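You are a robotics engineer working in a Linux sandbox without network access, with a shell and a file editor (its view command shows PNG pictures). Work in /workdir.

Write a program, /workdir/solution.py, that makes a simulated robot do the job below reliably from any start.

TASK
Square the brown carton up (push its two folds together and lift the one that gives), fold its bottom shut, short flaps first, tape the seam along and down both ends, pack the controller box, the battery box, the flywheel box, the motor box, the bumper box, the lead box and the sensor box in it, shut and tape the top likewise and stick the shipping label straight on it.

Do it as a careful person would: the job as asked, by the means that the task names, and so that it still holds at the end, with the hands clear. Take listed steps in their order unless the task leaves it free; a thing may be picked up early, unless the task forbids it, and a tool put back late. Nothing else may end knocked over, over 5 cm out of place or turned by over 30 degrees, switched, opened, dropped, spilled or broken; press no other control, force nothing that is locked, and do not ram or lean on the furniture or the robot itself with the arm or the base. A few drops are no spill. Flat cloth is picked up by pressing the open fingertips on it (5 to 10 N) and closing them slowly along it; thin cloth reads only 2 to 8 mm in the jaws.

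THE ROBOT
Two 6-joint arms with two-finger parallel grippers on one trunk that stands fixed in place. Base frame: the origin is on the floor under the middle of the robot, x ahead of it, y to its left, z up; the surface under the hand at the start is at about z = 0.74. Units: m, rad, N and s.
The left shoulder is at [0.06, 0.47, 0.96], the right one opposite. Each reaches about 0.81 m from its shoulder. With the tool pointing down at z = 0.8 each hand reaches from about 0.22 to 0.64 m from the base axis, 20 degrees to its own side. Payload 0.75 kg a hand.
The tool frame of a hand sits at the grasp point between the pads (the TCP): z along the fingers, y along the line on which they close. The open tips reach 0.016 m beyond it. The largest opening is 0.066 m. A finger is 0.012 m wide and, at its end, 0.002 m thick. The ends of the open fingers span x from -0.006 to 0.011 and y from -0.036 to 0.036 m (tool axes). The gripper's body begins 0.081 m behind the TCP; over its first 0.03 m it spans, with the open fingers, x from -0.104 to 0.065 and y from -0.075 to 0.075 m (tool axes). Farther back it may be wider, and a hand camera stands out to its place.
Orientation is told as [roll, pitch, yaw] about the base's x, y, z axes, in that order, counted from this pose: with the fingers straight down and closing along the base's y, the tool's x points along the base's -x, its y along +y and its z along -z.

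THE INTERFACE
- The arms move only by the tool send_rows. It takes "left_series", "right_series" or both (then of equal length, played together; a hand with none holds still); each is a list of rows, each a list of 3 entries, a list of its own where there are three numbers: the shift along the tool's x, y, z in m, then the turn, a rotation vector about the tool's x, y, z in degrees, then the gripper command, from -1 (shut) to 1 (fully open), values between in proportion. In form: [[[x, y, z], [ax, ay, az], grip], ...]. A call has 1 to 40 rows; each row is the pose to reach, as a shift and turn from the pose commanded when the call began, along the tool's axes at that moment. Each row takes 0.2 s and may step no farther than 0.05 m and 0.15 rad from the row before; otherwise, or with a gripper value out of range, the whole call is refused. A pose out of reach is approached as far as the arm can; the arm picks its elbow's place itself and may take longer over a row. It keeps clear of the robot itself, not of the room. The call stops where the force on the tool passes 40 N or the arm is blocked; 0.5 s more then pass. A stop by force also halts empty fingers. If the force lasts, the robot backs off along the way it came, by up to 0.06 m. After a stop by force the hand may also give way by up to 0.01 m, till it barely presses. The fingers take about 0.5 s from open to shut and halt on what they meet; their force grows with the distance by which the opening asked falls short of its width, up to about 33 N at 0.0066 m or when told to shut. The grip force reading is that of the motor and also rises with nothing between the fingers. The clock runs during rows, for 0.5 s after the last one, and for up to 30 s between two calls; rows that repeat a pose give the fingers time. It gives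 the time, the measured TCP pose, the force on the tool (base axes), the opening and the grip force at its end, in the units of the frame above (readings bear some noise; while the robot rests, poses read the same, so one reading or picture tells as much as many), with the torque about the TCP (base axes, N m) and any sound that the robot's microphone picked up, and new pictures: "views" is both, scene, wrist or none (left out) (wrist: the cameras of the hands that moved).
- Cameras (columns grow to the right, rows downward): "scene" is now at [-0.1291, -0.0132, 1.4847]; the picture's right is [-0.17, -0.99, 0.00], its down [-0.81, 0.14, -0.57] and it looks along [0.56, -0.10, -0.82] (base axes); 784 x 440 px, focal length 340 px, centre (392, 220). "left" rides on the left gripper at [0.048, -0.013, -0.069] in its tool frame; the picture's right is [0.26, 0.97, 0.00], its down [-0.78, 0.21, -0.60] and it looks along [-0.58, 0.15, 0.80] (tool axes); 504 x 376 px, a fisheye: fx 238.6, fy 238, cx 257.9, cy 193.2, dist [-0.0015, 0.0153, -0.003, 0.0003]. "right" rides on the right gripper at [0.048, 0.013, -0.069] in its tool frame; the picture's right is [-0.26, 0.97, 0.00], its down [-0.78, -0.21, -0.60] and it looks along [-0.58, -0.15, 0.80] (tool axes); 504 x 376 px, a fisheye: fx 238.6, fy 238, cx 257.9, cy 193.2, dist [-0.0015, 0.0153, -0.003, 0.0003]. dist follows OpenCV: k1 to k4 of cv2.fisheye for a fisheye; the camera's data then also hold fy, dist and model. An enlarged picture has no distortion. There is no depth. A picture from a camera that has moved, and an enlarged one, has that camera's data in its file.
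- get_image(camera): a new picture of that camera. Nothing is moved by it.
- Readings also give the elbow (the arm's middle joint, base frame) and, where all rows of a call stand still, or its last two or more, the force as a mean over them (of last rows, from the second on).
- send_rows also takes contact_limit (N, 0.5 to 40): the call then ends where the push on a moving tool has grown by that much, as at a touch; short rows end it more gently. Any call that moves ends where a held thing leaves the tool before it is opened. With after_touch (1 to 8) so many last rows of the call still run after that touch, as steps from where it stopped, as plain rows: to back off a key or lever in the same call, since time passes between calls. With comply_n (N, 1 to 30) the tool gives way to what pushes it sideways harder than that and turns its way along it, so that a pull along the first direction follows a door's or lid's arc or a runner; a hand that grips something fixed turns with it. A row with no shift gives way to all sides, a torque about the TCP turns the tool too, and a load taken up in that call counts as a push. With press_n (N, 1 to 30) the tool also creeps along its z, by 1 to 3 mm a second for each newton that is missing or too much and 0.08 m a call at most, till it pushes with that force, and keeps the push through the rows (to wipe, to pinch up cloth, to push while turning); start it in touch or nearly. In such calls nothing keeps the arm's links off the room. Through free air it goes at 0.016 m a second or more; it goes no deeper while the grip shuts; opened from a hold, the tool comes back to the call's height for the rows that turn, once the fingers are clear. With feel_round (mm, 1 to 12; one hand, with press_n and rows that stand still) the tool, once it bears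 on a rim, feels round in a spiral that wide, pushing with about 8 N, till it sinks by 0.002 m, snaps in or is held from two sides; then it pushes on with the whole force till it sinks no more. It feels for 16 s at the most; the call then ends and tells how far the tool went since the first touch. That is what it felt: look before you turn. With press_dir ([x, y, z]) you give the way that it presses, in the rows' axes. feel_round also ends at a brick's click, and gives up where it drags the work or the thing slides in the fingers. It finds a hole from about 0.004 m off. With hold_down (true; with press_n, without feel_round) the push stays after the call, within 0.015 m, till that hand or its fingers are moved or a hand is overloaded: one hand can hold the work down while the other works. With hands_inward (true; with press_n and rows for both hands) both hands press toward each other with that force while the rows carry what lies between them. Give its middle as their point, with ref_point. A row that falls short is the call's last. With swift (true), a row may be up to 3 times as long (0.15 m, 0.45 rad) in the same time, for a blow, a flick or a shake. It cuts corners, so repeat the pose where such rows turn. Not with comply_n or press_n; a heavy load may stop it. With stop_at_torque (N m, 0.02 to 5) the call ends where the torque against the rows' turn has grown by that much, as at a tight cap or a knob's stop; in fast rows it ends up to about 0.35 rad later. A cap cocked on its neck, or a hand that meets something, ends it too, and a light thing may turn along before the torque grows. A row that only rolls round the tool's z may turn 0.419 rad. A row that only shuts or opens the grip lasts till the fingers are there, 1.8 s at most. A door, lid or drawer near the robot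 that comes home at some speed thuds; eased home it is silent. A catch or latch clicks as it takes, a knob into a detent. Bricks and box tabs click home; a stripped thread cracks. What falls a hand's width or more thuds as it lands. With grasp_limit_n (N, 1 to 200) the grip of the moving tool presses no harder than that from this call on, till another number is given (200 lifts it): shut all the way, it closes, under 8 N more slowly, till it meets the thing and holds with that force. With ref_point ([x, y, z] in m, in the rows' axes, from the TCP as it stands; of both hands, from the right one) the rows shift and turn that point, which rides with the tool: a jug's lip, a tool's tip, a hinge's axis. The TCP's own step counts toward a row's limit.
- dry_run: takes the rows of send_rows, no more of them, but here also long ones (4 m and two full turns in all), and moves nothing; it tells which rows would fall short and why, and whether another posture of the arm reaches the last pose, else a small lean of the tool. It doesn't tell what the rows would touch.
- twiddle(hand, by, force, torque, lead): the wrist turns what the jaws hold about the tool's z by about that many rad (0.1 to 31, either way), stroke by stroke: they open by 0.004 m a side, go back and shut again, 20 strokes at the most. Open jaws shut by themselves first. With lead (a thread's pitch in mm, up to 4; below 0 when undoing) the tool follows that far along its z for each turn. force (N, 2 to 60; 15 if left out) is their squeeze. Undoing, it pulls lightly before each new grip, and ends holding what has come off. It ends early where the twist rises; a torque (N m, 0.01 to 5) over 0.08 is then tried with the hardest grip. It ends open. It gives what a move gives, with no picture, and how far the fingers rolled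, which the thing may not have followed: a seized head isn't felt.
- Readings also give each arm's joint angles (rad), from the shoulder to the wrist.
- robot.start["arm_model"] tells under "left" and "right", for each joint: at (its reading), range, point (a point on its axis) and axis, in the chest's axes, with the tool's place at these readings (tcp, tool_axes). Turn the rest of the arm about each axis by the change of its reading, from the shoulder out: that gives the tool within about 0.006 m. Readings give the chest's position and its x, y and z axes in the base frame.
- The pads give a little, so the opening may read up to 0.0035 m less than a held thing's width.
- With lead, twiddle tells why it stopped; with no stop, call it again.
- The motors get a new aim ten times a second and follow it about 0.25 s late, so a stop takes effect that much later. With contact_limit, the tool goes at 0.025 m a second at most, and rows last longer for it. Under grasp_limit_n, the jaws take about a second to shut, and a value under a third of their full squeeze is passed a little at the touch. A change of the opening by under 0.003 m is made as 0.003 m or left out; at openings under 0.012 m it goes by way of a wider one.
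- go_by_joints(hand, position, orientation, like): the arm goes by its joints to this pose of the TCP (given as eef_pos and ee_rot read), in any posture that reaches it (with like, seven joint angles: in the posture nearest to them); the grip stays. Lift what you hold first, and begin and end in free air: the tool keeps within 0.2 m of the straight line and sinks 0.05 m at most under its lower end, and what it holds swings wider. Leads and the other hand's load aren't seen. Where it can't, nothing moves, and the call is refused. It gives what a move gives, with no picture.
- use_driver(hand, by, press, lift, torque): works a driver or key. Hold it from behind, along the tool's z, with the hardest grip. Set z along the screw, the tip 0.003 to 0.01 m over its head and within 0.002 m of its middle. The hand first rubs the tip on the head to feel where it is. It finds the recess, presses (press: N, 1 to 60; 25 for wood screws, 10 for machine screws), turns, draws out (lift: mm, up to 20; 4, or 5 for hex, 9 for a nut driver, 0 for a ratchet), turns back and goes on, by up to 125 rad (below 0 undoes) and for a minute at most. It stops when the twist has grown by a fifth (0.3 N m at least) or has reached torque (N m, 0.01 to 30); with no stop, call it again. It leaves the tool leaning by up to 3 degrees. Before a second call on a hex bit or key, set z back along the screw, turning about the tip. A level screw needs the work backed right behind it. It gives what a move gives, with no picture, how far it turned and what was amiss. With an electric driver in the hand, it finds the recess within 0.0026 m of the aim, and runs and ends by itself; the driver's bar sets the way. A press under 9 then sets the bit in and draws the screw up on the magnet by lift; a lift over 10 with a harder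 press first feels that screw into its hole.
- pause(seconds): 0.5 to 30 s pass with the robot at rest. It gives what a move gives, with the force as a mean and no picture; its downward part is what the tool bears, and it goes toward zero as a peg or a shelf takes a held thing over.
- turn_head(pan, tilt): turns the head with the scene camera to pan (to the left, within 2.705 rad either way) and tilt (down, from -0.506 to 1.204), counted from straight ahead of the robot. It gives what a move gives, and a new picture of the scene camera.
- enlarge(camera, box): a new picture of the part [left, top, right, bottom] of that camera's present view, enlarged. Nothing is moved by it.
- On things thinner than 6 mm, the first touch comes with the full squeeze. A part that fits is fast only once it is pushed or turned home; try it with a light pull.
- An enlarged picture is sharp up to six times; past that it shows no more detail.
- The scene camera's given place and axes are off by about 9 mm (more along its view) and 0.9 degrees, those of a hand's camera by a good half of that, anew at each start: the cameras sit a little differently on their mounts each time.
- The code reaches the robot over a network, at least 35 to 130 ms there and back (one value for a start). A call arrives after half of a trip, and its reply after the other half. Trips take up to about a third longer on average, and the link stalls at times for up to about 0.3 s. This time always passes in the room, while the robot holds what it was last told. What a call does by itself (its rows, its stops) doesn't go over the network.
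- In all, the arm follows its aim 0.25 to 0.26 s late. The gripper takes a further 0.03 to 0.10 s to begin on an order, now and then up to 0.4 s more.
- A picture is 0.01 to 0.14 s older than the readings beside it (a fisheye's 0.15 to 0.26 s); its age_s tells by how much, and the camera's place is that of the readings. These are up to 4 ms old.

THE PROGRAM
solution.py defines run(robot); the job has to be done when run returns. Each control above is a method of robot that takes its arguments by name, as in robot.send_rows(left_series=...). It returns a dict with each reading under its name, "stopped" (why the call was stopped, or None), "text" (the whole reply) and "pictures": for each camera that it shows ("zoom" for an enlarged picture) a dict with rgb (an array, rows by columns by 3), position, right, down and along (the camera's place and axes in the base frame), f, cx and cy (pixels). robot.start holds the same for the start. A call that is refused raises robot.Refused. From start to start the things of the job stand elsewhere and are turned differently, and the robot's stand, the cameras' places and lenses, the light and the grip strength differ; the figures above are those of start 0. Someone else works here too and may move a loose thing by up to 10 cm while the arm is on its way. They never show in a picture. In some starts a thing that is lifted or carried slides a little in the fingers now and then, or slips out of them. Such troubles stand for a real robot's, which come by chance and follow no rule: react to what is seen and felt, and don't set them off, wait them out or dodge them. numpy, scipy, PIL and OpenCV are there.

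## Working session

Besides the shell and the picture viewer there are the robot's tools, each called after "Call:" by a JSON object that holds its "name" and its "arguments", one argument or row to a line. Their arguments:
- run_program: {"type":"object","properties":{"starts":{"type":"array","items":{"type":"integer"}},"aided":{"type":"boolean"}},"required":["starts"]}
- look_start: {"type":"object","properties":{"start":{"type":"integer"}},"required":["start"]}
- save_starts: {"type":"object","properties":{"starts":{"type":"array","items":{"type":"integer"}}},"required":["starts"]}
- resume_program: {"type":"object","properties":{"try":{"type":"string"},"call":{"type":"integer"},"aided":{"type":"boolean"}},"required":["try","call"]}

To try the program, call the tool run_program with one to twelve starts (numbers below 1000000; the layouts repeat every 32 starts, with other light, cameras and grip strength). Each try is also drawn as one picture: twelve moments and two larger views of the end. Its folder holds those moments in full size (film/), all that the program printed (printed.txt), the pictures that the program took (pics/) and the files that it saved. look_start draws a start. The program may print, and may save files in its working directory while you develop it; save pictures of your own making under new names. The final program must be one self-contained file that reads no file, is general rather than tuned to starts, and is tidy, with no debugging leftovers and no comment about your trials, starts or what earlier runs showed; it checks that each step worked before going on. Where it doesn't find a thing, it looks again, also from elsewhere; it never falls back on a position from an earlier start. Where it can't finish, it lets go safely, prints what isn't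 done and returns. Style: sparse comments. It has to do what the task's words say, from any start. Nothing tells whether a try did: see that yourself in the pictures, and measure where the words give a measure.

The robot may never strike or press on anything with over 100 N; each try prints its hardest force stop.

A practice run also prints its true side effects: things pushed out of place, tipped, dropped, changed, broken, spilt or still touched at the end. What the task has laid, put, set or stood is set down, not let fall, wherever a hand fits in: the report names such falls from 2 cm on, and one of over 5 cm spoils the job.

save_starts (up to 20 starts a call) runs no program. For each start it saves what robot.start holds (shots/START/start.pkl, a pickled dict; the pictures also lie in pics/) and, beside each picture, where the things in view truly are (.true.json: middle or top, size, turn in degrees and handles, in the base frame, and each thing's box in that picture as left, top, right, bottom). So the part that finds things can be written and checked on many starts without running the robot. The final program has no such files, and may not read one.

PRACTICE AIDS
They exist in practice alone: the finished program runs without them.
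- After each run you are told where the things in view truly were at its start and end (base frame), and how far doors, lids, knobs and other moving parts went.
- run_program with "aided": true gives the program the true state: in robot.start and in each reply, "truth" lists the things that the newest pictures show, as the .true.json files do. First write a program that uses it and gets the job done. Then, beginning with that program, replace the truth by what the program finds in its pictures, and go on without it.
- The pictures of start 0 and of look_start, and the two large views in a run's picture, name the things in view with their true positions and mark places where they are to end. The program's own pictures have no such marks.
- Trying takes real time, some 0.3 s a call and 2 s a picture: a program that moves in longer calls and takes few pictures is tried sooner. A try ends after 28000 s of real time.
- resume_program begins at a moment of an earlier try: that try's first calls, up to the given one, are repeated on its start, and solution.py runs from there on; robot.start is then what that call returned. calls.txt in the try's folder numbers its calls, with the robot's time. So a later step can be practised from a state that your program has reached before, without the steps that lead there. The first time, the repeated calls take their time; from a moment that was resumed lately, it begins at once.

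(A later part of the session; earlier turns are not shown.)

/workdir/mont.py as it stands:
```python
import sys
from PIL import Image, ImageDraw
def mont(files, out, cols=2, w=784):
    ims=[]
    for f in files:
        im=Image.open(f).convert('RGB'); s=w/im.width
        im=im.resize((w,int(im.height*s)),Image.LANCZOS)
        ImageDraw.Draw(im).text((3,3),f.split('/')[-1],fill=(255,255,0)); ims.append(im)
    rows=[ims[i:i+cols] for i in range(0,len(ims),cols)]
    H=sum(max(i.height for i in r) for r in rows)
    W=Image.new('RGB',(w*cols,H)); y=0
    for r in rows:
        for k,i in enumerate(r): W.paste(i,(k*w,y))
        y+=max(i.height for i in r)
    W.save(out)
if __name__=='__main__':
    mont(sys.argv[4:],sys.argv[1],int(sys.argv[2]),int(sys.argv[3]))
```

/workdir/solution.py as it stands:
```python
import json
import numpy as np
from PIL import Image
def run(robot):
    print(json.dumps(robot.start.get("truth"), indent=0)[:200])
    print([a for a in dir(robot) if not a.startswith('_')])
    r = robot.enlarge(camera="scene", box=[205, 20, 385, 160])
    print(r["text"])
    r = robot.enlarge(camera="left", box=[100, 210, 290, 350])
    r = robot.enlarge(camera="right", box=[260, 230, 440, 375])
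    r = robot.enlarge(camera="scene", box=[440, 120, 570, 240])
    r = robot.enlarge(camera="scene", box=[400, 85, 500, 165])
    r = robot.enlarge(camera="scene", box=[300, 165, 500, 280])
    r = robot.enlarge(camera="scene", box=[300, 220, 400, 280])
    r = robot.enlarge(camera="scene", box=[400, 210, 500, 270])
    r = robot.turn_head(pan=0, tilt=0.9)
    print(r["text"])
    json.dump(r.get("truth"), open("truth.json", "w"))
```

View /workdir/pics/m.png

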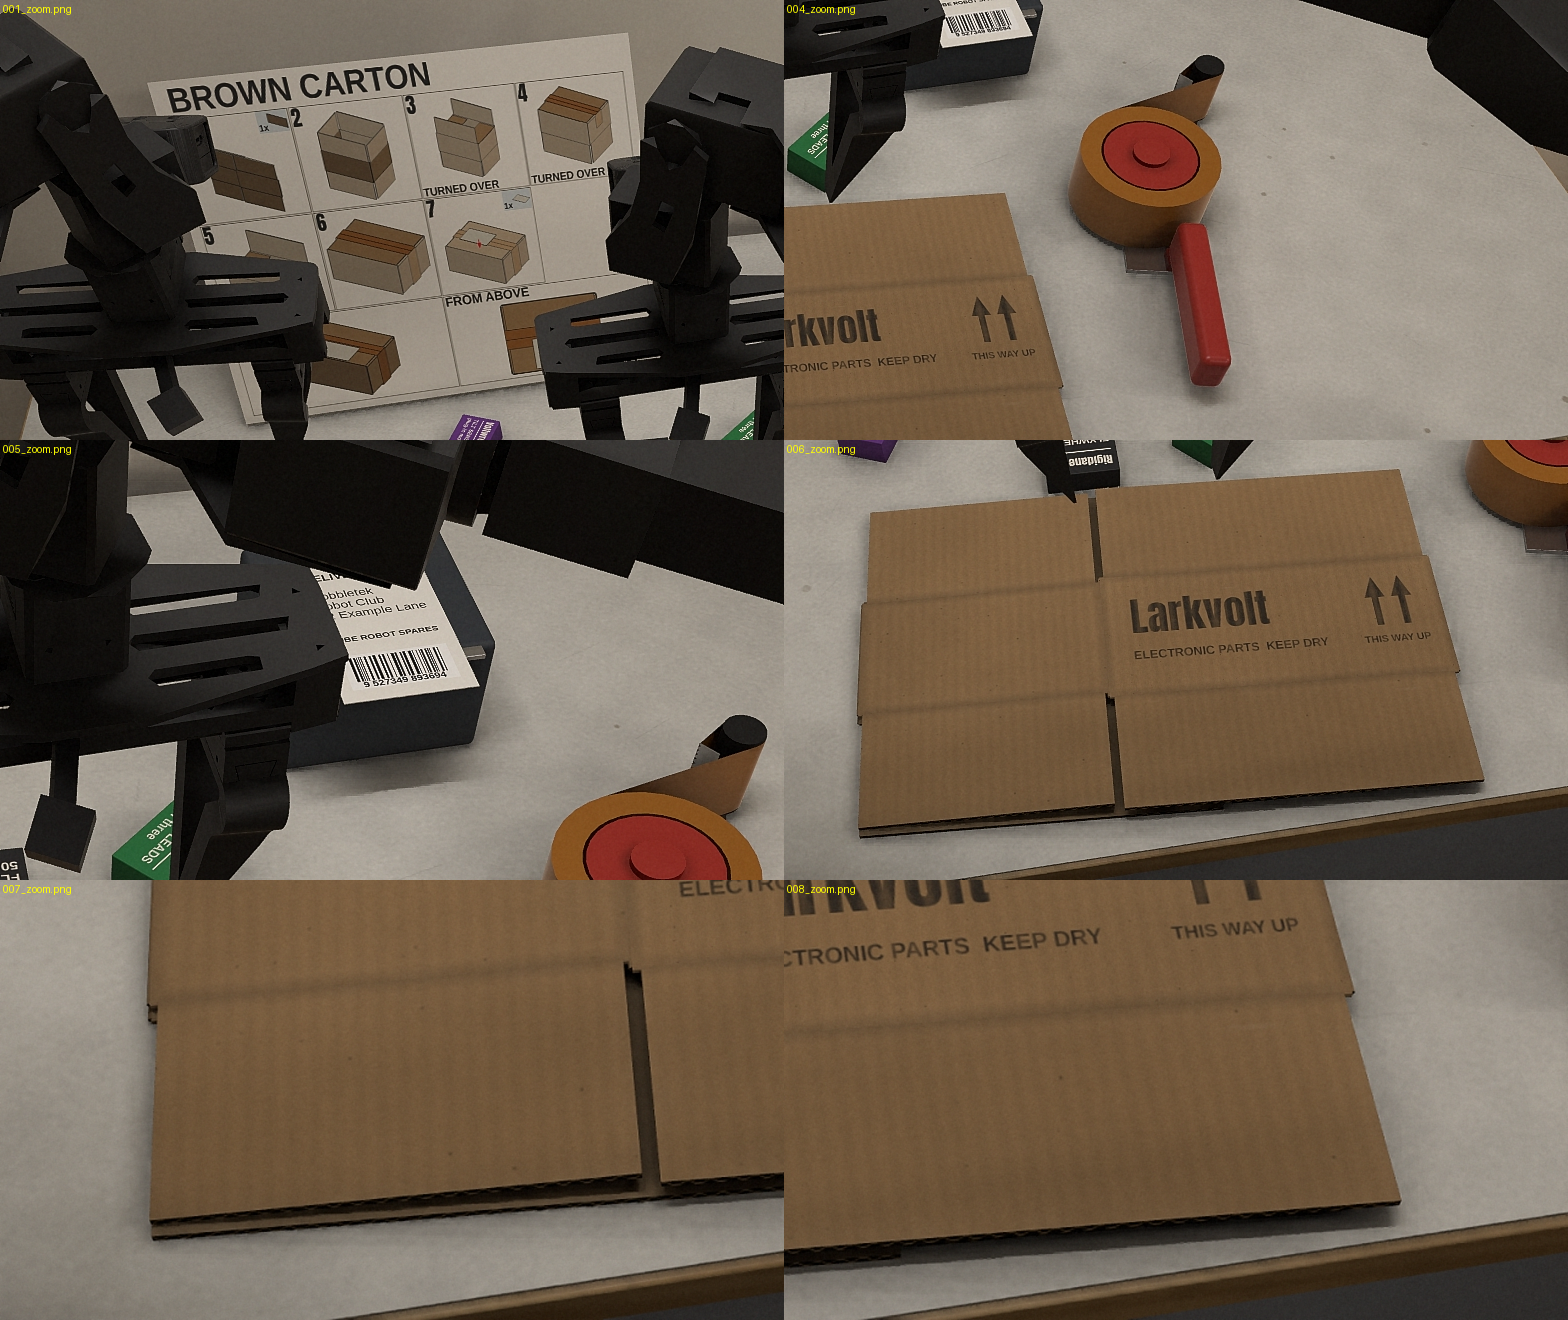

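```bash
cd /workdir; mkdir -p src exp; cat > src/base0.py <<'E'
import json
import numpy as np
import cv2
from scipy.spatial.transform import Rotation as Rot
np.set_printoptions(precision=4, suppress=True, linewidth=160)
R0 = np.diag([-1.0, 1.0, -1.0])
def V(*a): return np.array(a, float)
def unit(v):
    v = np.asarray(v, float); return v / np.linalg.norm(v)
def rv(v): return Rot.from_rotvec(v).as_matrix()
def logm(R): return Rot.from_matrix(R).as_rotvec()
def rpy(r, p, y): return Rot.from_euler("xyz", [r, p, y]).as_matrix() @ R0
def frame(z, x):
    z = unit(z); x = np.asarray(x, float); x = unit(x - z * (x @ z))
    return np.column_stack([x, np.cross(z, x), z])
class Bot:
    def __init__(s, robot):
        s.r = robot; s.last = robot.start
        s.cmd = {h: s.pose(h) for h in ("left", "right")}
        s.g = {h: 1.0 for h in s.cmd}
    def pose(s, h):
        return np.array(s.last[h + "_eef_pos"]), rpy(*s.last[h + "_ee_rot"])
    def move(s, left=None, right=None, v=0.04, w=0.12, **kw):
        goals = {h: t for h, t in (("left", left), ("right", right)) if t is not None}
        n = 1
        for h, t in goals.items():
            p0, Q0 = s.cmd[h]
            n = max(n, int(np.ceil(np.linalg.norm(t[0] - p0) / v)), int(np.ceil(np.linalg.norm(logm(Q0.T @ t[1])) / w)))
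        paths = {}
        for h, t in goals.items():
            p0, Q0 = s.cmd[h]; a = logm(Q0.T @ t[1]); g = t[2] if len(t) > 2 else s.g[h]
            paths[h] = [(p0 + (t[0] - p0) * k / n, Q0 @ rv(a * k / n), g) for k in range(1, n + 1)]
        return s.play(paths, **kw)
    def play(s, paths, **kw):
        n = len(next(iter(paths.values())))
        for i in range(0, n, 40):
            args = {}
            for h, P in paths.items():
                p0, Q0 = s.cmd[h]
                args[h + "_series"] = [[(Q0.T @ (p - p0)).tolist(), np.degrees(logm(Q0.T @ Q)).tolist(), float(g)] for p, Q, g in P[i:i + 40]]
            s.last = s.r.send_rows(**args, **kw)
            for h, P in paths.items():
                p, Q, g = P[i:i + 40][-1]; s.cmd[h] = (p, Q); s.g[h] = g
            if s.last["stopped"]:
                print("STOP", s.last["stopped"])
                for h in paths: s.cmd[h] = s.pose(h)
                break
        for h in paths: s.report(h)
        return s.last
    def report(s, h):
        p, Q = s.pose(h)
        print(f"t={s.last['t']:.1f}", h, "p", p, "err", (p - s.cmd[h][0]) * 1000, "rot", np.degrees(logm(Q @ s.cmd[h][1].T)).round(1), "F", s.last[h + "_force"], "w", s.last[h + "_grip_width"], "q", s.last[h + "_joint angles"])
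def project(pic, P):
    d = np.asarray(P, float) - pic["position"]
    x, y, z = d @ pic["right"], d @ pic["down"], d @ pic["along"]
    if pic.get("model") == "fisheye":
        r = np.hypot(x, y); t = np.arctan2(r, z); k = pic["dist"]
        t = t * (1 + k[0] * t**2 + k[1] * t**4 + k[2] * t**6 + k[3] * t**8)
        return np.stack([pic["cx"] + pic["f"] * t * x / r, pic["cy"] + pic["fy"] * t * y / r], -1)
    return np.stack([pic["cx"] + pic["f"] * x / z, pic["cy"] + pic["f"] * y / z], -1)
E
cat > exp/e1.py <<'E'
def run(robot):
    b = Bot(robot)
    r = b.move(left=(V(0.3,0.42,1.05), rpy(0,0,0)), right=(V(0.3,-0.5,1.05), rpy(0,0,0)))
    print(r["text"])
    r = robot.turn_head(pan=0, tilt=0.75)
    sc = r["pictures"]["scene"]
    def zoom(P, w):
        u = project(sc, P)
        return robot.enlarge(camera="scene", box=[int(u[0]-w), int(u[1]-w*0.56), int(u[0]+w), int(u[1]+w*0.56)])
    zoom(V(0.74,0.11,0.89), 110)
    zoom(V(0.68,-0.33,0.8), 60)
    def look(h, P, d, dist, up=V(0,0,-1), z=None):
        # camera looks at P along d
        al = V(-0.58, 0.15 if h=="left" else -0.15, 0.80); dn = V(-0.78, 0.21 if h=="left" else -0.21, -0.6)
        C = frame(al, dn); Wc = frame(d, -up); Q = Wc @ C.T
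        cam = P - unit(d)*dist
        p = cam - Q @ V(0.048, -0.013 if h=="left" else 0.013, -0.069)
        b.move(**{h:(p,Q)}, views="wrist")
        if z: robot.enlarge(camera=h, box=[258-z,193-z,258+z,193+z])
    G = V(0.47,-0.42,0.77)
    look("right", G, V(0,0,-1), 0.25, up=V(-1,0,0), z=120)
    look("right", V(0.56,-0.44,0.77), V(0,0,-1), 0.18, up=V(-1,0,0), z=70)
    look("right", V(0.56,-0.44,0.77), V(0,0.8,-1), 0.2, up=V(-1,0,0), z=70)
    look("right", V(0.56,-0.44,0.77), V(0,-0.8,-1), 0.2, up=V(-1,0,0), z=70)
    look("right", V(0.68,-0.33,0.81), V(0.6,0,-1), 0.22, up=V(-1,0,0), z=90)
    look("right", V(0.68,-0.33,0.81), V(0.3,0.8,-1), 0.22, up=V(-1,0,0), z=90)
    look("right", V(0.66,-0.33,0.81), V(1,0,-0.4), 0.22, up=V(0,0,-1), z=90)
    look("left", V(0.76,0.11,0.89), V(1,0,-0.4), 0.3, up=V(0,0,-1), z=130)
E
cat src/base0.py exp/e1.py > solution.py
```

```text
(no output)
```

Call:
{"name": "run_program", "arguments": {
  "starts": [0],
  "aided": true
}}

```text
start 0: the program ran to its end; ended at 21 s after 20 calls; force stops 0; side effects: none; picture: runs/003_start0/film.png
truly, at the start (base frame, m): controller box middle [0.504, 0.351, 0.752], turned -90.0 degrees; brown carton inside top [0.357, -0.026, 0.828], turned -94.0 degrees; battery box middle [0.346, 0.275, 0.756], turned 169.0 degrees; flywheel box middle [0.573, -0.086, 0.75], turned 89.0 degrees; motor box middle [0.469, 0.225, 0.759], turned -131.0 degrees; bumper box middle [0.613, 0.326, 0.754], turned -10.0 degrees; lead box middle [0.589, -0.2, 0.753], turned 131.0 degrees; sensor box middle [0.63, 0.07, 0.751], turned 156.0 degrees; shipping label middle [0.682, -0.331, 0.815], turned -88.0 degrees; brown carton front bottom flap middle [0.308, -0.022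, 0.742], turned to 0.0 degrees (shut 90.0, open 0.0); brown carton back bottom flap middle [0.295, -0.191, 0.752], turned to 0.0 degrees (shut 90.0, open 0.0); brown carton left bottom flap middle [0.315, 0.013, 0.749], turned to 0.0 degrees (shut 90.0, open 0.0); brown carton back wall middle [0.388, -0.199, 0.752], turned to 178.0 degrees (shut 90.0, open 0.0); brown carton left wall middle [0.404, 0.006, 0.749], turned to 2.0 degrees (shut 90.0, open 0.0); brown carton left top flap middle [0.494, -0.001, 0.749], turned to 0.0 degrees (shut 90.0, open 0.0); brown carton front top flap middle [0.495, -0.037, 0.742], turned to 0.0 degrees (shut 90.0, open 0.0)
truly, at the end (base frame, m): controller box middle [0.504, 0.351, 0.752], turned -90.0 degrees; brown carton inside top [0.357, -0.026, 0.828], turned -94.0 degrees; battery box middle [0.346, 0.275, 0.756], turned 169.0 degrees; flywheel box middle [0.573, -0.086, 0.75], turned 89.0 degrees; motor box middle [0.469, 0.225, 0.759], turned -131.0 degrees; bumper box middle [0.613, 0.326, 0.754], turned -10.0 degrees; lead box middle [0.589, -0.2, 0.753], turned 131.0 degrees; sensor box middle [0.63, 0.07, 0.751], turned 156.0 degrees; shipping label middle [0.682, -0.331, 0.815], turned -88.0 degrees; red tape gun middle [0.462, -0.432, 0.769], turned -13.0 degrees; brown carton right top flap middle [0.475, -0.241, 0.745], turned to -0.0 degrees (shut 90.0, open 0.0); brown carton back top flap middle [0.482, -0.206, 0.752], turned to 0.0 degrees (shut 90.0, open 0.0); brown carton back wall middle [0.388, -0.199, 0.752], turned to 178.0 degrees (shut 90.0, open 0.0); label feeder middle [0.707, -0.33, 0.777], turned -88.0 degrees; brown carton left top flap middle [0.494, -0.001, 0.749], turned to 0.0 degrees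 (shut 90.0, open 0.0); brown carton back bottom flap middle [0.295, -0.191, 0.752], turned to 0.0 degrees (shut 90.0, open 0.0)
truly, parts that move: brown carton front bottom flap turns from 90 (shut) to 0 (open) degrees: 0 at the start, 0 to 0 on the way, 0 at the end; brown carton back bottom flap turns from 90 (shut) to 0 (open) degrees: 0 at the start, 0 to 0 on the way, 0 at the end; brown carton left bottom flap turns from 90 (shut) to 0 (open) degrees: 0 at the start, 0 to 0 on the way, 0 at the end; brown carton back wall turns from 90 (shut) to 0 (open) degrees: 178 at the start, 178 to 178 on the way, 178 at the end; brown carton left wall turns from 90 (shut) to 0 (open) degrees: 2 at the start, 2 to 2 on the way, 2 at the end; brown carton left top flap turns from 90 (shut) to 0 (open) degrees: 0 at the start, 0 to 0 on the way, 0 at the end; brown carton front top flap turns from 90 (shut) to 0 (open) degrees: 0 at the start, 0 to 0 on the way, 0 at the end; brown carton right top flap turns from 90 (shut) to 0 (open) degrees: -0 at the start, -0 to -0 on the way, -0 at the end
] rot [-0.3  0.9  0.1] F [3.5, -1.4, 2.2] w 0.066 q [0.202, -0.36, 0.0, 1.977, 0.009, 1.538, 0.202]
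t=2.8 right p [ 0.2992 -0.4986  1.0475] err [-0.8  1.4 -2.5] rot [1.  0.7 0.3] F [-0.1, -0.8, 0.2] w 0.066 q [-0.133, -0.379, 0.0, 1.997, 0.016, 1.541, -0.14]
t: 2.8
left_eef_pos: [0.3017, 0.4187, 1.0475]
left_ee_rot: [-0.005, 0.016, 0.002]
left_force: [3.5, -1.4, 2.2]
left_ft_torque: [0.04, 0.08, -0.01]
left_grip_width: 0.066
left_gripper_force: 0.0
left_joint angles: [0.202, -0.36, 0.0, 1.977, 0.009, 1.538, 0.202]
left_elbow: [0.0109, 0.4803, 1.2621]
right_eef_pos: [0.2992, -0.4986, 1.0475]
right_ee_rot: [0.018, 0.012, 0.006]
right_force: [-0.1, -0.8, 0.2]
right_ft_torque: [-0.02, 0.04, -0.02]
right_grip_width: 0.066
right_gripper_force: 0.0
right_joint angles: [-0.133, -0.379, 0.0, 1.997, 0.016, 1.541, -0.14]
right_elbow: [0.005, -0.4629, 1.2611]
left joints allow a turn about the tool's z of: [3.142, -2.793]
right joints allow a turn about the tool's z of: [3.142, -2.793]
chest position: [0.0001, 0.0001, 0.9599]
chest axes: [[1.0, 0.0, 0.0], [0.0, 1.0, 0.0], [0.0, 0.0, 1.0]]
head pan, tilt: [-0.169, 0.965]
t=5.9 right p [ 0.4668 -0.421   0.9358] err [-1.6478 -0.4201  0.8368] rot [ 0.8 -0.3 -0.3] F [-4.0, -0.8, -0.9] w 0.066 q [0.089, 0.675, 0.0, 1.098, 0.07, 2.002, -0.164]
t=7.1 right p [ 0.5308 -0.4302  0.8843] err [-27.6478  10.3799  19.3368] rot [1.1 0.  0.1] F [-7.9, -1.0, -0.2] w 0.066 q [0.065, 1.07, 0.0, 0.527, 0.059, 2.185, -0.187]
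t=8.7 right p [ 0.5308 -0.4783  0.8797] err [-27.6478  33.9698  20.2911] rot [-12.2  -1.2  -0.2] F [0.8, 0.4, 0.1] w 0.066 q [-0.133, 1.089, 0.0, 0.548, 0.339, 2.183, -0.457]
t=10.7 right p [ 0.5279 -0.4036  0.8615] err [-30.5478 -34.9641   1.3665] rot [23.3 -0.7  0.1] F [-7.5, -2.0, 0.3] w 0.066 q [0.185, 1.127, 0.0, 0.504, -0.127, 2.182, -0.021]
t=12.9 right p [ 0.5751 -0.3926  0.9171] err [-34.131  -62.0201  -7.8314] rot [22.1  1.8 -0.5] F [6.3, 0.7, 0.6] w 0.066 q [0.007, 0.731, 0.0, 0.983, 0.38, 1.567, -0.293]
t=14.6 right p [ 0.5982 -0.4309  0.9105] err [-49.5056 -18.5798  -1.4719] rot [ 6.  -7.2 -4.1] F [-3.1, 0.1, 1.2] w 0.066 q [-0.159, 1.192, 0.0, 0.267, 0.759, 2.032, -0.332]
t=17.8 right p [ 0.4965 -0.3392  0.8441] err [-37.6133  -8.6201 -14.5829] rot [ 6.1 -6.2 -4.2] F [3.3, 1.0, -1.2] w 0.066 q [0.372, 0.29, 0.0, 2.145, -1.213, 0.199, 1.365]
t=20.6 left p [0.5584 0.1123 0.9699] err [-1.4352  1.7201  1.5058] rot [-0.5  0.5  0.3] F [-3.4, 3.1, -0.9] w 0.066 q [0.735, 0.675, 0.0, 0.946, -0.389, 1.134, 0.579]
```

```bash
cd /workdir; ls runs/*/pics | tail -50
```

```text
008_zoom.json
008_zoom.png
009_scene.json
009_scene.png

runs/003_start0/pics:
000_left.json
000_left.png
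000_right.json
000_right.png
000_scene.json
000_scene.png
002_scene.json
002_scene.png
003_zoom.json
003_zoom.png
004_zoom.json
004_zoom.png
005_right.json
005_right.png
006_zoom.json
006_zoom.png
007_right.json
007_right.png
008_zoom.json
008_zoom.png
009_right.json
009_right.png
010_zoom.json
010_zoom.png
011_right.json
011_right.png
013_zoom.json
013_zoom.png
014_right.json
014_right.png
015_zoom.json
015_zoom.png
016_right.json
016_right.png
017_zoom.json
017_zoom.png
018_right.json
018_right.png
020_zoom.json
020_zoom.png
021_left.json
021_left.png
022_zoom.json
022_zoom.png
```

```bash
cd /workdir; P=runs/003_start0/pics; python3 mont.py pics/m.png 2 784 $P/003_zoom.png $P/004_zoom.png; python3 mont.py pics/m2.png 3 504 $P/0{06,08,10,13,15,17,20,22}_zoom.png $P/009_right.png; cat runs/003_start0/calls.txt | head -30
```

```text
1 2.8 s send_rows
2 4.0 s turn_head
3 4.0 s enlarge
4 4.1 s enlarge
5 5.9 s send_rows
6 5.9 s enlarge
7 7.1 s send_rows
8 7.1 s enlarge
9 8.7 s send_rows
10 8.8 s enlarge
11 10.7 s send_rows
12 10.8 s enlarge
13 12.9 s send_rows
14 13.0 s enlarge
15 14.6 s send_rows
16 14.6 s enlarge
17 17.8 s send_rows
18 17.9 s enlarge
19 20.6 s send_rows
20 20.7 s enlarge
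```

View /workdir/pics/m.png

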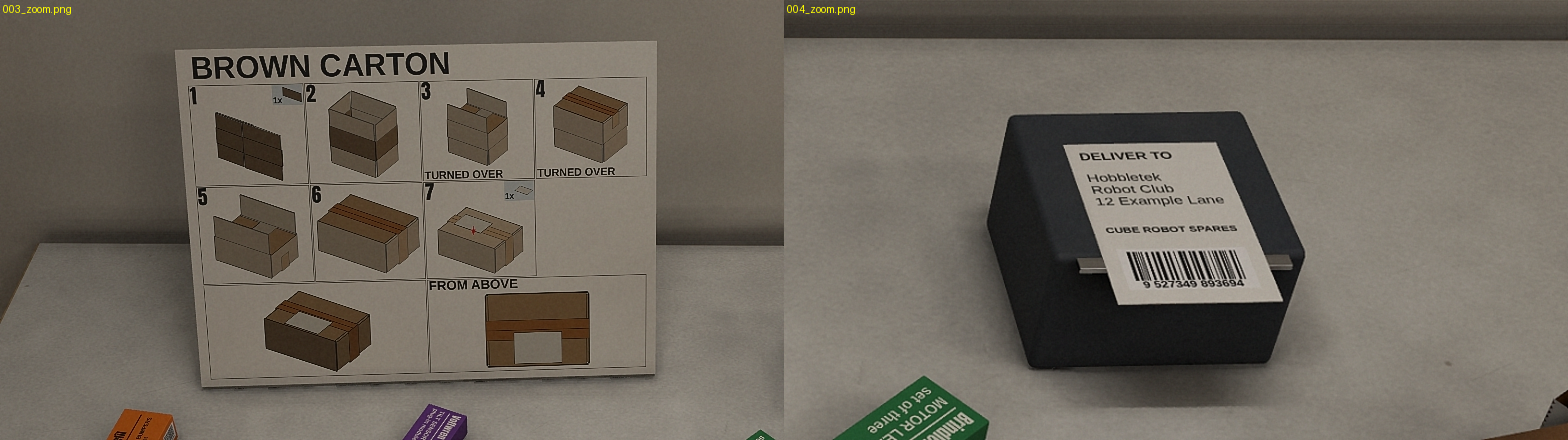

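View /workdir/pics/m2.png

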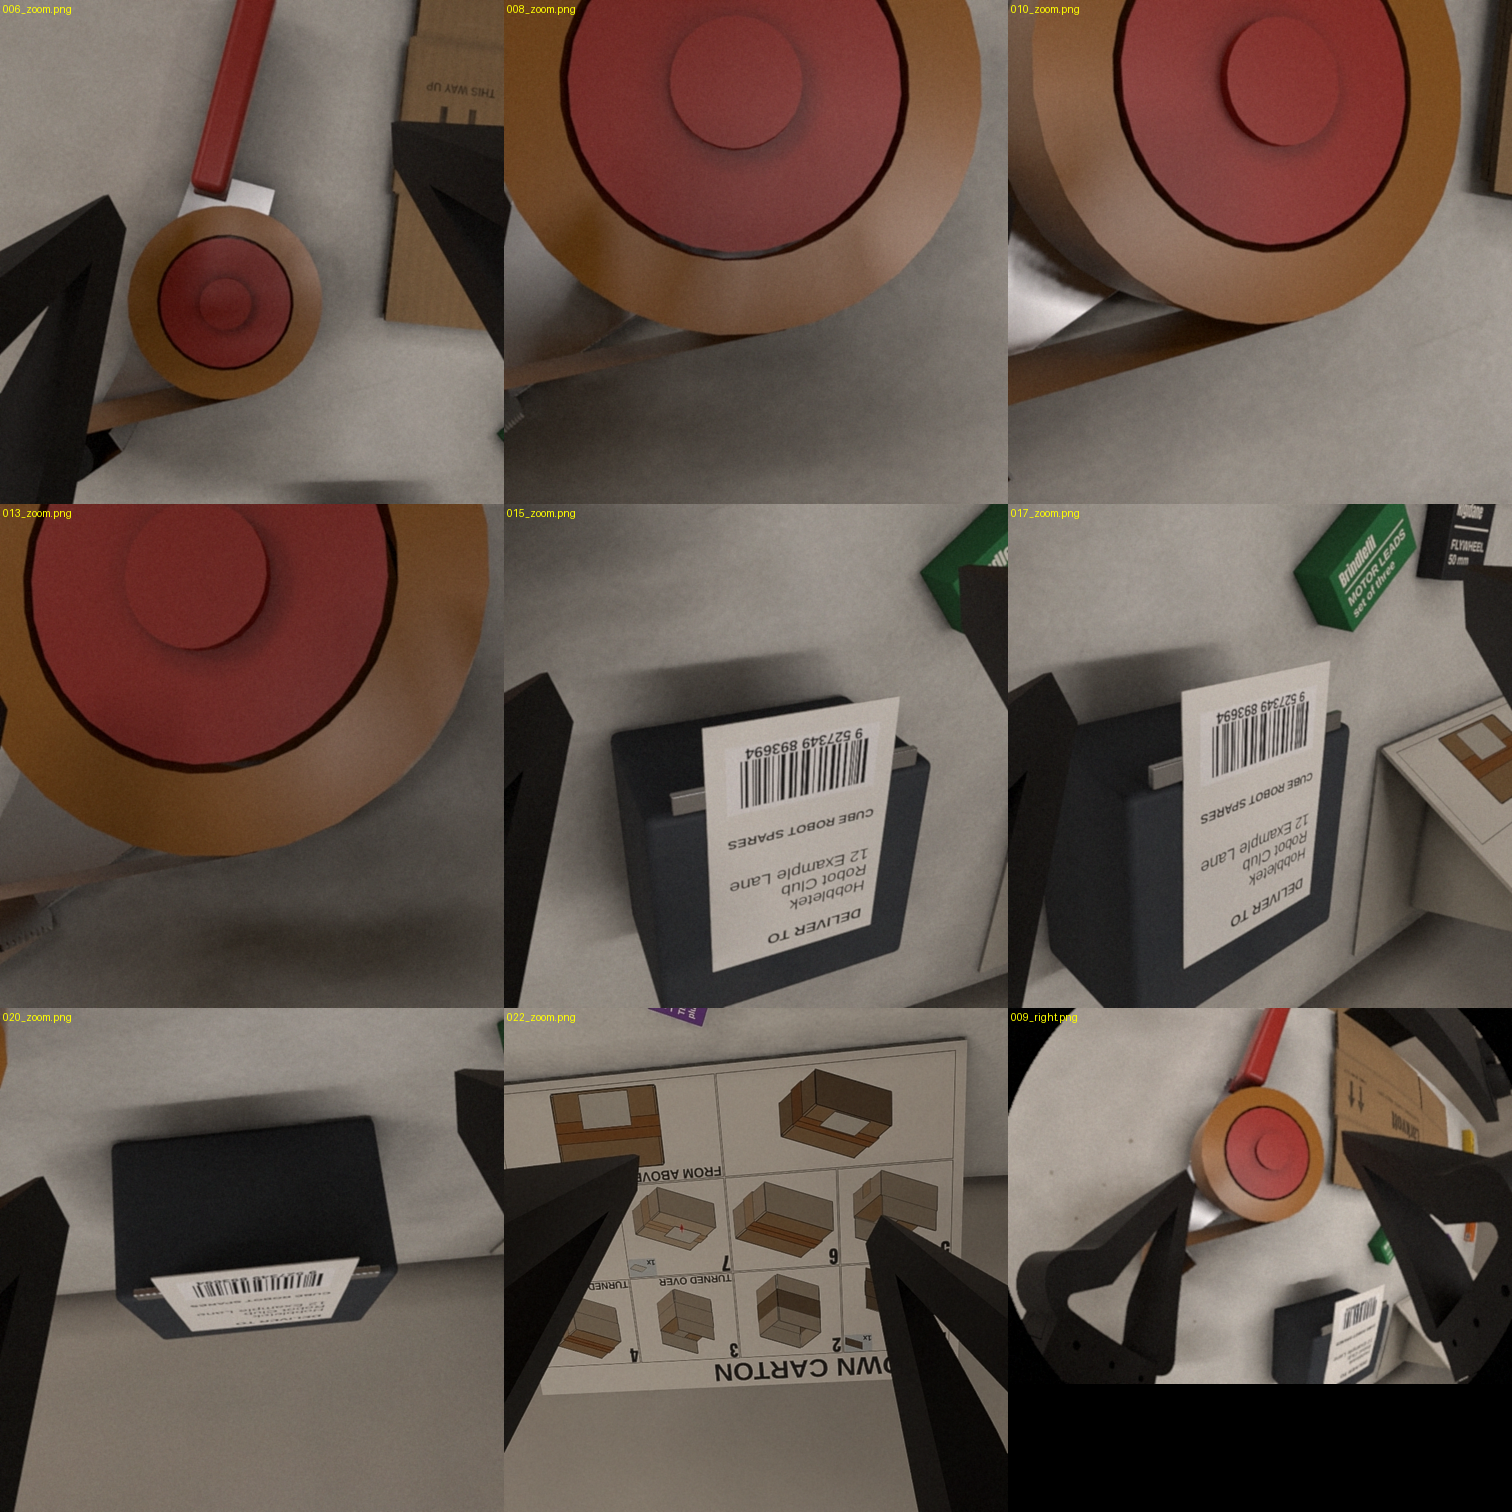

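```bash
cd /workdir; cat >> src/base0.py <<'E'
SIDE = {"left": -1.0, "right": 1.0}
LIM = np.array([[-3.054, 3.054], [-1.815, 1.2217], [0.035, 3.106], [-3.054, 3.054], [-1.832, 2.199], [-3.054, 3.054]])
def Rx(a): c, s = np.cos(a), np.sin(a); return np.array([[1, 0, 0], [0, c, -s], [0, s, c]])
def Ry(a): c, s = np.cos(a), np.sin(a); return np.array([[c, 0, s], [0, 1, 0], [-s, 0, c]])
def Rz(a): c, s = np.cos(a), np.sin(a); return np.array([[c, -s, 0], [s, c, 0], [0, 0, 1]])
def shoulder(h): return V(0.06, -0.47 * SIDE[h], 0.96)
def fk(h, q):
    s = SIDE[h]; A = Rz(s * q[0])
    e = shoulder(h) + A @ Ry(q[1]) @ V(0.06, 0, 0.3)
    B = A @ Ry(q[1] + q[2]); w = e + B @ V(0, 0, 0.3)
    R = B @ Rz(s * q[3]) @ Ry(q[4]) @ Rz(s * q[5])
    return w + 0.1997 * R[:, 2], R, e, w
def wrap(a): return (a + np.pi) % (2 * np.pi) - np.pi
def ik(h, p, R):
    s = SIDE[h]; d = p - 0.1997 * R[:, 2] - shoulder(h)
    L1, L2, phi = np.hypot(0.06, 0.3), 0.3, np.arctan(0.2)
    c = (d @ d - L1**2 - L2**2) / (2 * L1 * L2)
    if abs(c) > 1: return []
    e = np.arccos(c); hd = np.arctan2(d[1], d[0])
    q2 = np.arctan2(np.hypot(d[0], d[1]), d[2]) - np.arctan2(L2 * np.sin(e), L1 + L2 * np.cos(e)) - phi
    M = (Rz(hd) @ Ry(q2 + e + phi)).T @ R
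    b = np.arccos(np.clip(M[2, 2], -1, 1)); a = np.arctan2(M[1, 2], M[0, 2]); g = np.arctan2(M[2, 1], -M[2, 0])
    return [V(s * hd, q2, e + phi, s * a, b, s * g), V(s * hd, q2, e + phi, wrap(s * a + np.pi), -b, wrap(s * g + np.pi))]
def margin(q): return float(np.min(np.minimum(q - LIM[:, 0], LIM[:, 1] - q)))
def reach(h, p, R):
    S = ik(h, p, R)
    return margin(S[0]) if S else -1.0
def cam_pose(h, P, d, dist):
    """best reachable hand pose whose camera looks at P along d"""
    al = V(-0.58, 0.15 if h=="left" else -0.15, 0.80); dn = V(-0.78, 0.21 if h=="left" else -0.21, -0.6)
    C = frame(al, dn); best = None
    for a in np.radians(np.arange(0, 360, 10)):
        Q = frame(d, V(1, 0.01, 0.02)) @ Rz(a) @ C.T
        p = P - unit(d) * dist - Q @ V(0.048, -0.013 if h=="left" else 0.013, -0.069)
        S = ik(h, p, Q)
        if not S: continue
        m = min(margin(S[0]), 0.3) - 0.1 * abs(S[0][5]) - 0.1 * abs(S[0][3]) - (1 if margin(S[0]) < 0.03 or p[2] < 0.84 else 0)
        if best is None or m > best[0]: best = (m, p, Q)
    return best
E
cat > /tmp/t.py <<'E'
exec(open('/workdir/src/base0.py').read())
import pickle
for i in range(16):
    d=pickle.load(open(f'/workdir/shots/{i}/start.pkl','rb'))
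    T={}
    for c in ('scene','left','right'):
        for t in json.load(open(f'/workdir/shots/{i}/pics/000_{c}.true.json'))['things']: T[t['name']]=t
    q=np.array(d['left_joint angles'])[[0,1,3,4,5,6]]
    def f(n): 
        t=T.get(n); return (t['centre'][:2],t.get('yaw')) if t else None
    print(i,(1000*(fk('left',q)[0]-d['left_eef_pos'])).round(1),d['chest position'],'in',T['brown carton inside']['top'],T['brown carton inside']['yaw'],T['brown carton inside']['size'],'gun',f('red tape gun'),'lab',f('shipping label'), 'bw',T.get('brown carton back wall',{}).get('pivot'))
    if 'red tape gun' in T and i<5: print(T['red tape gun'])
E
python3 /tmp/t.py
cat > exp/e2.py <<'E'
def run(robot):
    b = Bot(robot)
    r = b.move(left=(V(0.3,0.42,1.05), rpy(0,0,0)), right=(V(0.3,-0.3,1.05), rpy(0,0,0)))
    def look(h, P, d, dist, z=None):
        c = cam_pose(h, P, d, dist)
        if c is None or c[0] < -0.9: print("no", d); return
        b.move(**{h:c[1:]})
        r = robot.enlarge(camera=h, box=[258-z,193-z,258+z,193+z])
        for t in r.get("truth", []):
            if "gun" in t["name"] or "feeder" in t["name"]: TT[t["name"]] = t
    TT = {}
    G = V(0.53,-0.46,0.77)
    for d in [V(0.25,0,-1), V(1,0,-1), V(0.5,0.6,-1), V(0.5,-0.8,-1), V(0.4,-1,-0.6), V(0.3,0.9,-0.8)]:
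        look("right", G, d, 0.24, z=75)
    look("right", V(0.46,-0.44,0.77), V(0.1,0,-1), 0.33, z=110)
    look("right", V(0.40,-0.43,0.77), V(0.2,0.8,-0.8), 0.25, z=90)
    look("right", V(0.40,-0.43,0.77), V(0.2,-0.8,-0.8), 0.25, z=90)
    print(TT)
E
cat src/base0.py exp/e2.py > solution.py
```

```text
0 [ 0.1 -0.3  0.1] [0.0001, 0.0001, 0.9599] in [0.357, -0.026, 0.828] -94.0 [0.228, 0.158] gun None lab ([0.682, -0.331], -88.0) bw [0.379, -0.318, 0.75]
1 [ 0.1 -0.4 -0.5] [-0.0, 0.0, 0.96] in [0.372, -0.105, 0.828] -90.0 [0.228, 0.158] gun None lab ([0.673, -0.392], -104.0) bw [0.417, -0.395, 0.75]
2 [ 0.5 -0.3  0. ] [0.0, 0.0001, 0.96] in [0.332, -0.066, 0.828] -92.0 [0.228, 0.158] gun None lab ([0.675, -0.374], -58.0) bw [0.367, -0.357, 0.75]
3 [0.2 0.6 0.5] [0.0001, 0.0001, 0.9598] in [0.444, -0.049, 0.828] -92.0 [0.228, 0.158] gun None lab ([0.668, -0.286], -66.0) bw [0.481, -0.34, 0.75]
4 [ 0.1 -0.6 -0.4] [0.0, 0.0001, 0.9598] in [0.353, -0.086, 0.828] -99.0 [0.228, 0.158] gun None lab ([0.696, -0.303], -105.0) bw [0.352, -0.38, 0.75]
5 [ 0.2 -0.2 -0.7] [0.0, 0.0, 0.9599] in [0.4, -0.024, 0.828] -93.0 [0.228, 0.158] gun None lab ([0.653, -0.381], -88.0) bw [0.431, -0.315, 0.75]
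6 [ 0.5 -0.2  0.2] [0.0001, 0.0, 0.9601] in [0.395, 0.016, 0.828] -97.0 [0.228, 0.158] gun None lab ([0.72, -0.287], -95.0) bw [0.403, -0.277, 0.75]
7 [ 0.4 -0.6  0.3] [0.0001, -0.0, 0.9599] in [0.422, 0.045, 0.828] -90.0 [0.228, 0.158] gun None lab ([0.717, -0.24], -90.0) bw [0.467, -0.245, 0.75]
8 [ 0.4 -0.4 -0.6] [-0.0002, 0.0, 0.9599] in [0.323, -0.132, 0.828] -72.0 [0.228, 0.158] gun None lab ([0.748, -0.349], -96.0) bw [0.457, -0.393, 0.75]
9 [0.2 0.2 0.2] [-0.0, -0.0001, 0.9601] in [0.274, 0.159, 0.828] -85.0 [0.228, 0.158] gun None lab ([0.706, -0.189], -83.0) bw [0.346, -0.125, 0.75]
10 [ 0.1 -0.6 -0.7] [-0.0001, -0.0001, 0.96] in [0.303, -0.098, 0.828] -88.0 [0.228, 0.158] gun None lab ([0.708, -0.419], -99.0) bw [0.356, -0.387, 0.75]
11 [ 0.1 -0.5  0.1] [-0.0, -0.0001, 0.96] in [0.372, -0.005, 0.828] -90.0 [0.228, 0.158] gun None lab ([0.667, -0.29], -90.0) bw [0.417, -0.295, 0.75]
12 [ 0.3 -0.1 -0.4] [0.0001, 0.0001, 0.96] in [0.303, -0.012, 0.828] -89.0 [0.228, 0.158] gun None lab ([0.668, -0.261], -90.0) bw [0.352, -0.301, 0.75]
13 [ 0.7 -0.2  0.2] [-0.0, 0.0001, 0.9599] in [0.367, -0.015, 0.828] -92.0 [0.228, 0.158] gun None lab ([0.741, -0.263], -118.0) bw [0.401, -0.306, 0.75]
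14 [ 0.6 -0.4  0.2] [-0.0001, 0.0002, 0.96] in [0.3, -0.072, 0.828] -82.0 [0.228, 0.158] gun None lab ([0.734, -0.302], -80.0) bw None
15 [-0.2 -0.3  0.3] [-0.0, -0.0001, 0.9601] in [0.372, -0.005, 0.828] -90.0 [0.228, 0.158] gun None lab ([0.667, -0.29], -90.0) bw [0.417, -0.295, 0.75]
```

Call:
{"name": "run_program", "arguments": {
  "starts": [0],
  "aided": true
}}

```text
start 0: the program ran to its end; ended at 29 s after 19 calls; force stops 0; side effects: none; picture: runs/004_start0/film.png
truly, at the start (base frame, m): controller box middle [0.504, 0.351, 0.752], turned -90.0 degrees; brown carton inside top [0.357, -0.026, 0.828], turned -94.0 degrees; battery box middle [0.346, 0.275, 0.756], turned 169.0 degrees; flywheel box middle [0.573, -0.086, 0.75], turned 89.0 degrees; motor box middle [0.469, 0.225, 0.759], turned -131.0 degrees; bumper box middle [0.613, 0.326, 0.754], turned -10.0 degrees; lead box middle [0.589, -0.2, 0.753], turned 131.0 degrees; sensor box middle [0.63, 0.07, 0.751], turned 156.0 degrees; shipping label middle [0.682, -0.331, 0.815], turned -88.0 degrees; brown carton front bottom flap middle [0.308, -0.022, 0.742], turned to 0.0 degrees (shut 90.0, open 0.0); brown carton back bottom flap middle [0.295, -0.191, 0.752], turned to 0.0 degrees (shut 90.0, open 0.0); brown carton left bottom flap middle [0.315, 0.013, 0.749], turned to 0.0 degrees (shut 90.0, open 0.0); brown carton back wall middle [0.388, -0.199, 0.752], turned to 178.0 degrees (shut 90.0, open 0.0); brown carton left wall middle [0.404, 0.006, 0.749], turned to 2.0 degrees (shut 90.0, open 0.0); brown carton left top flap middle [0.494, -0.001, 0.749], turned to 0.0 degrees (shut 90.0, open 0.0); brown carton front top flap middle [0.495, -0.037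, 0.742], turned to 0.0 degrees (shut 90.0, open 0.0)
truly, at the end (base frame, m): controller box middle [0.504, 0.351, 0.752], turned -90.0 degrees; brown carton inside top [0.357, -0.026, 0.828], turned -94.0 degrees; battery box middle [0.346, 0.275, 0.756], turned 169.0 degrees; flywheel box middle [0.573, -0.086, 0.75], turned 89.0 degrees; motor box middle [0.469, 0.225, 0.759], turned -131.0 degrees; bumper box middle [0.613, 0.326, 0.754], turned -10.0 degrees; lead box middle [0.589, -0.2, 0.753], turned 131.0 degrees; sensor box middle [0.63, 0.07, 0.751], turned 156.0 degrees; shipping label middle [0.682, -0.331, 0.815], turned -88.0 degrees; brown carton back wall middle [0.388, -0.199, 0.752], turned to 178.0 degrees (shut 90.0, open 0.0); brown carton back bottom flap middle [0.295, -0.191, 0.752], turned to 0.0 degrees (shut 90.0, open 0.0); red tape gun middle [0.462, -0.432, 0.769], turned -13.0 degrees; brown carton back top flap middle [0.482, -0.206, 0.752], turned to 0.0 degrees (shut 90.0, open 0.0); brown carton front bottom flap middle [0.308, -0.022, 0.742], turned to 0.0 degrees (shut 90.0, open 0.0); brown carton front top flap middle [0.495, -0.037, 0.742], turned to 0.0 degrees (shut 90.0, open 0.0); brown carton left wall middle [0.404, 0.006, 0.749], turned to 2.0 degrees (shut 90.0, open 0.0)
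truly, parts that move: brown carton front bottom flap turns from 90 (shut) to 0 (open) degrees: 0 at the start, 0 to 0 on the way, 0 at the end; brown carton back bottom flap turns from 90 (shut) to 0 (open) degrees: 0 at the start, 0 to 0 on the way, 0 at the end; brown carton left bottom flap turns from 90 (shut) to 0 (open) degrees: 0 at the start, 0 to 0 on the way, 0 at the end; brown carton back wall turns from 90 (shut) to 0 (open) degrees: 178 at the start, 178 to 178 on the way, 178 at the end; brown carton left wall turns from 90 (shut) to 0 (open) degrees: 2 at the start, 2 to 2 on the way, 2 at the end; brown carton left top flap turns from 90 (shut) to 0 (open) degrees: 0 at the start, 0 to 0 on the way, 0 at the end; brown carton front top flap turns from 90 (shut) to 0 (open) degrees: 0 at the start, 0 to 0 on the way, 0 at the end; brown carton back top flap turns from 90 (shut) to 0 (open) degrees: 0 at the start, 0 to 0 on the way, 0 at the end
t=2.2 left p [0.3018 0.4185 1.0478] err [ 1.8 -1.5 -2.2] rot [-0.3  0.8 -0.1] F [3.5, -1.6, 1.8] w 0.066 q [0.202, -0.36, 0.0, 1.977, 0.009, 1.536, 0.201]
t=2.2 right p [ 0.301  -0.2984  1.0487] err [ 1.   1.6 -1.3] rot [0.  0.7 0. ] F [2.1, 1.4, 1.2] w 0.066 q [0.614, -0.202, 0.0, 1.831, 0.007, 1.522, 0.614]
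t=4.4 right p [ 0.488  -0.4567  0.9194] err [-2.8087  3.3311 -0.5346] rot [ 0.6 -0.1 -0.1] F [-4.0, 0.7, 0.5] w 0.066 q [-0.056, 0.562, 0.0, 1.281, 0.188, 1.677, -0.021]
t=6.2 right p [ 0.4182 -0.4585  0.871 ] err [-1.1327  2.1014 -7.4838] rot [ 1.3  1.7 -0.7] F [2.7, -0.3, -1.3] w 0.066 q [0.03, 0.126, 0.0, 2.093, 0.007, 0.812, -0.232]
t=9.6 right p [ 0.4658 -0.5275  0.8902] err [-2.1237  4.492  -2.1929] rot [ 0.7 -0.   0.6] F [-2.5, 2.1, 0.6] w 0.066 q [-0.555, 0.632, 0.0, 1.648, 0.974, 1.602, -0.084]
t=14.0 right p [ 0.4726 -0.3695  0.8847] err [0.1385 1.4474 1.6721] rot [ 1.5 -0.2 -0.5] F [-2.3, -2.1, 0.3] w 0.066 q [0.494, 0.761, 0.0, 1.241, -0.586, 1.817, 0.08]
t=15.8 right p [ 0.4763 -0.3347  0.8475] err [-1.856   0.0657  2.3674] rot [ 0.7  0.6 -0.1] F [-3.4, -2.5, 0.7] w 0.066 q [0.524, 0.892, 0.0, 1.094, -0.494, 1.843, 0.771]
t=19.4 right p [ 0.4893 -0.5687  0.8657] err [-2.0388  4.1955 -3.175 ] rot [ 0.8  0.2 -0.3] F [-4.1, 1.2, -0.2] w 0.066 q [-0.394, 0.813, 0.0, 1.114, 0.391, 1.803, -1.176]
t=22.2 right p [ 0.4351 -0.4409  0.9993] err [  1.0342  -1.4378 -14.2916] rot [1.3 1.9 0.1] F [-0.3, -0.7, -1.2] w 0.066 q [-0.108, 0.374, 0.0, 1.379, 0.374, 1.873, 0.321]
t=24.8 right p [ 0.372  -0.5406  0.8846] err [ 1.5743  3.1618 -1.1551] rot [ 0.3 -0.4  0.2] F [0.8, 0.1, 1.1] w 0.066 q [-0.714, 0.668, 0.0, 1.847, 0.897, 1.822, -0.049]
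t=29.3 right p [ 0.369  -0.3145  0.8861] err [-0.7511  1.2281  1.0237] rot [ 1.3  0.1 -0.5] F [-2.0, -1.6, 0.7] w 0.066 q [0.607, 0.642, 0.0, 1.45, -0.257, 1.883, 0.581]
{'red tape gun': {'name': 'red tape gun', 'centre': [0.462, -0.432, 0.769], 'size': [0.307, 0.125, 0.058], 'yaw': -13.0, 'tilt': 0, 'foot_top_z': [0.74, 0.798], 'handles': [[0.367, -0.428, 0.769]]}, 'label feeder': {'name': 'label feeder', 'centre': [0.707, -0.33, 0.777], 'size': [0.12, 0.118, 0.075], 'yaw': -88.0, 'tilt': 0, 'foot_top_z': [0.74, 0.815]}}
```

```bash
cd /workdir; P=runs/004_start0/pics; python3 mont.py pics/m2.png 3 504 $P/*_zoom.png
```

```text
(no output)
```

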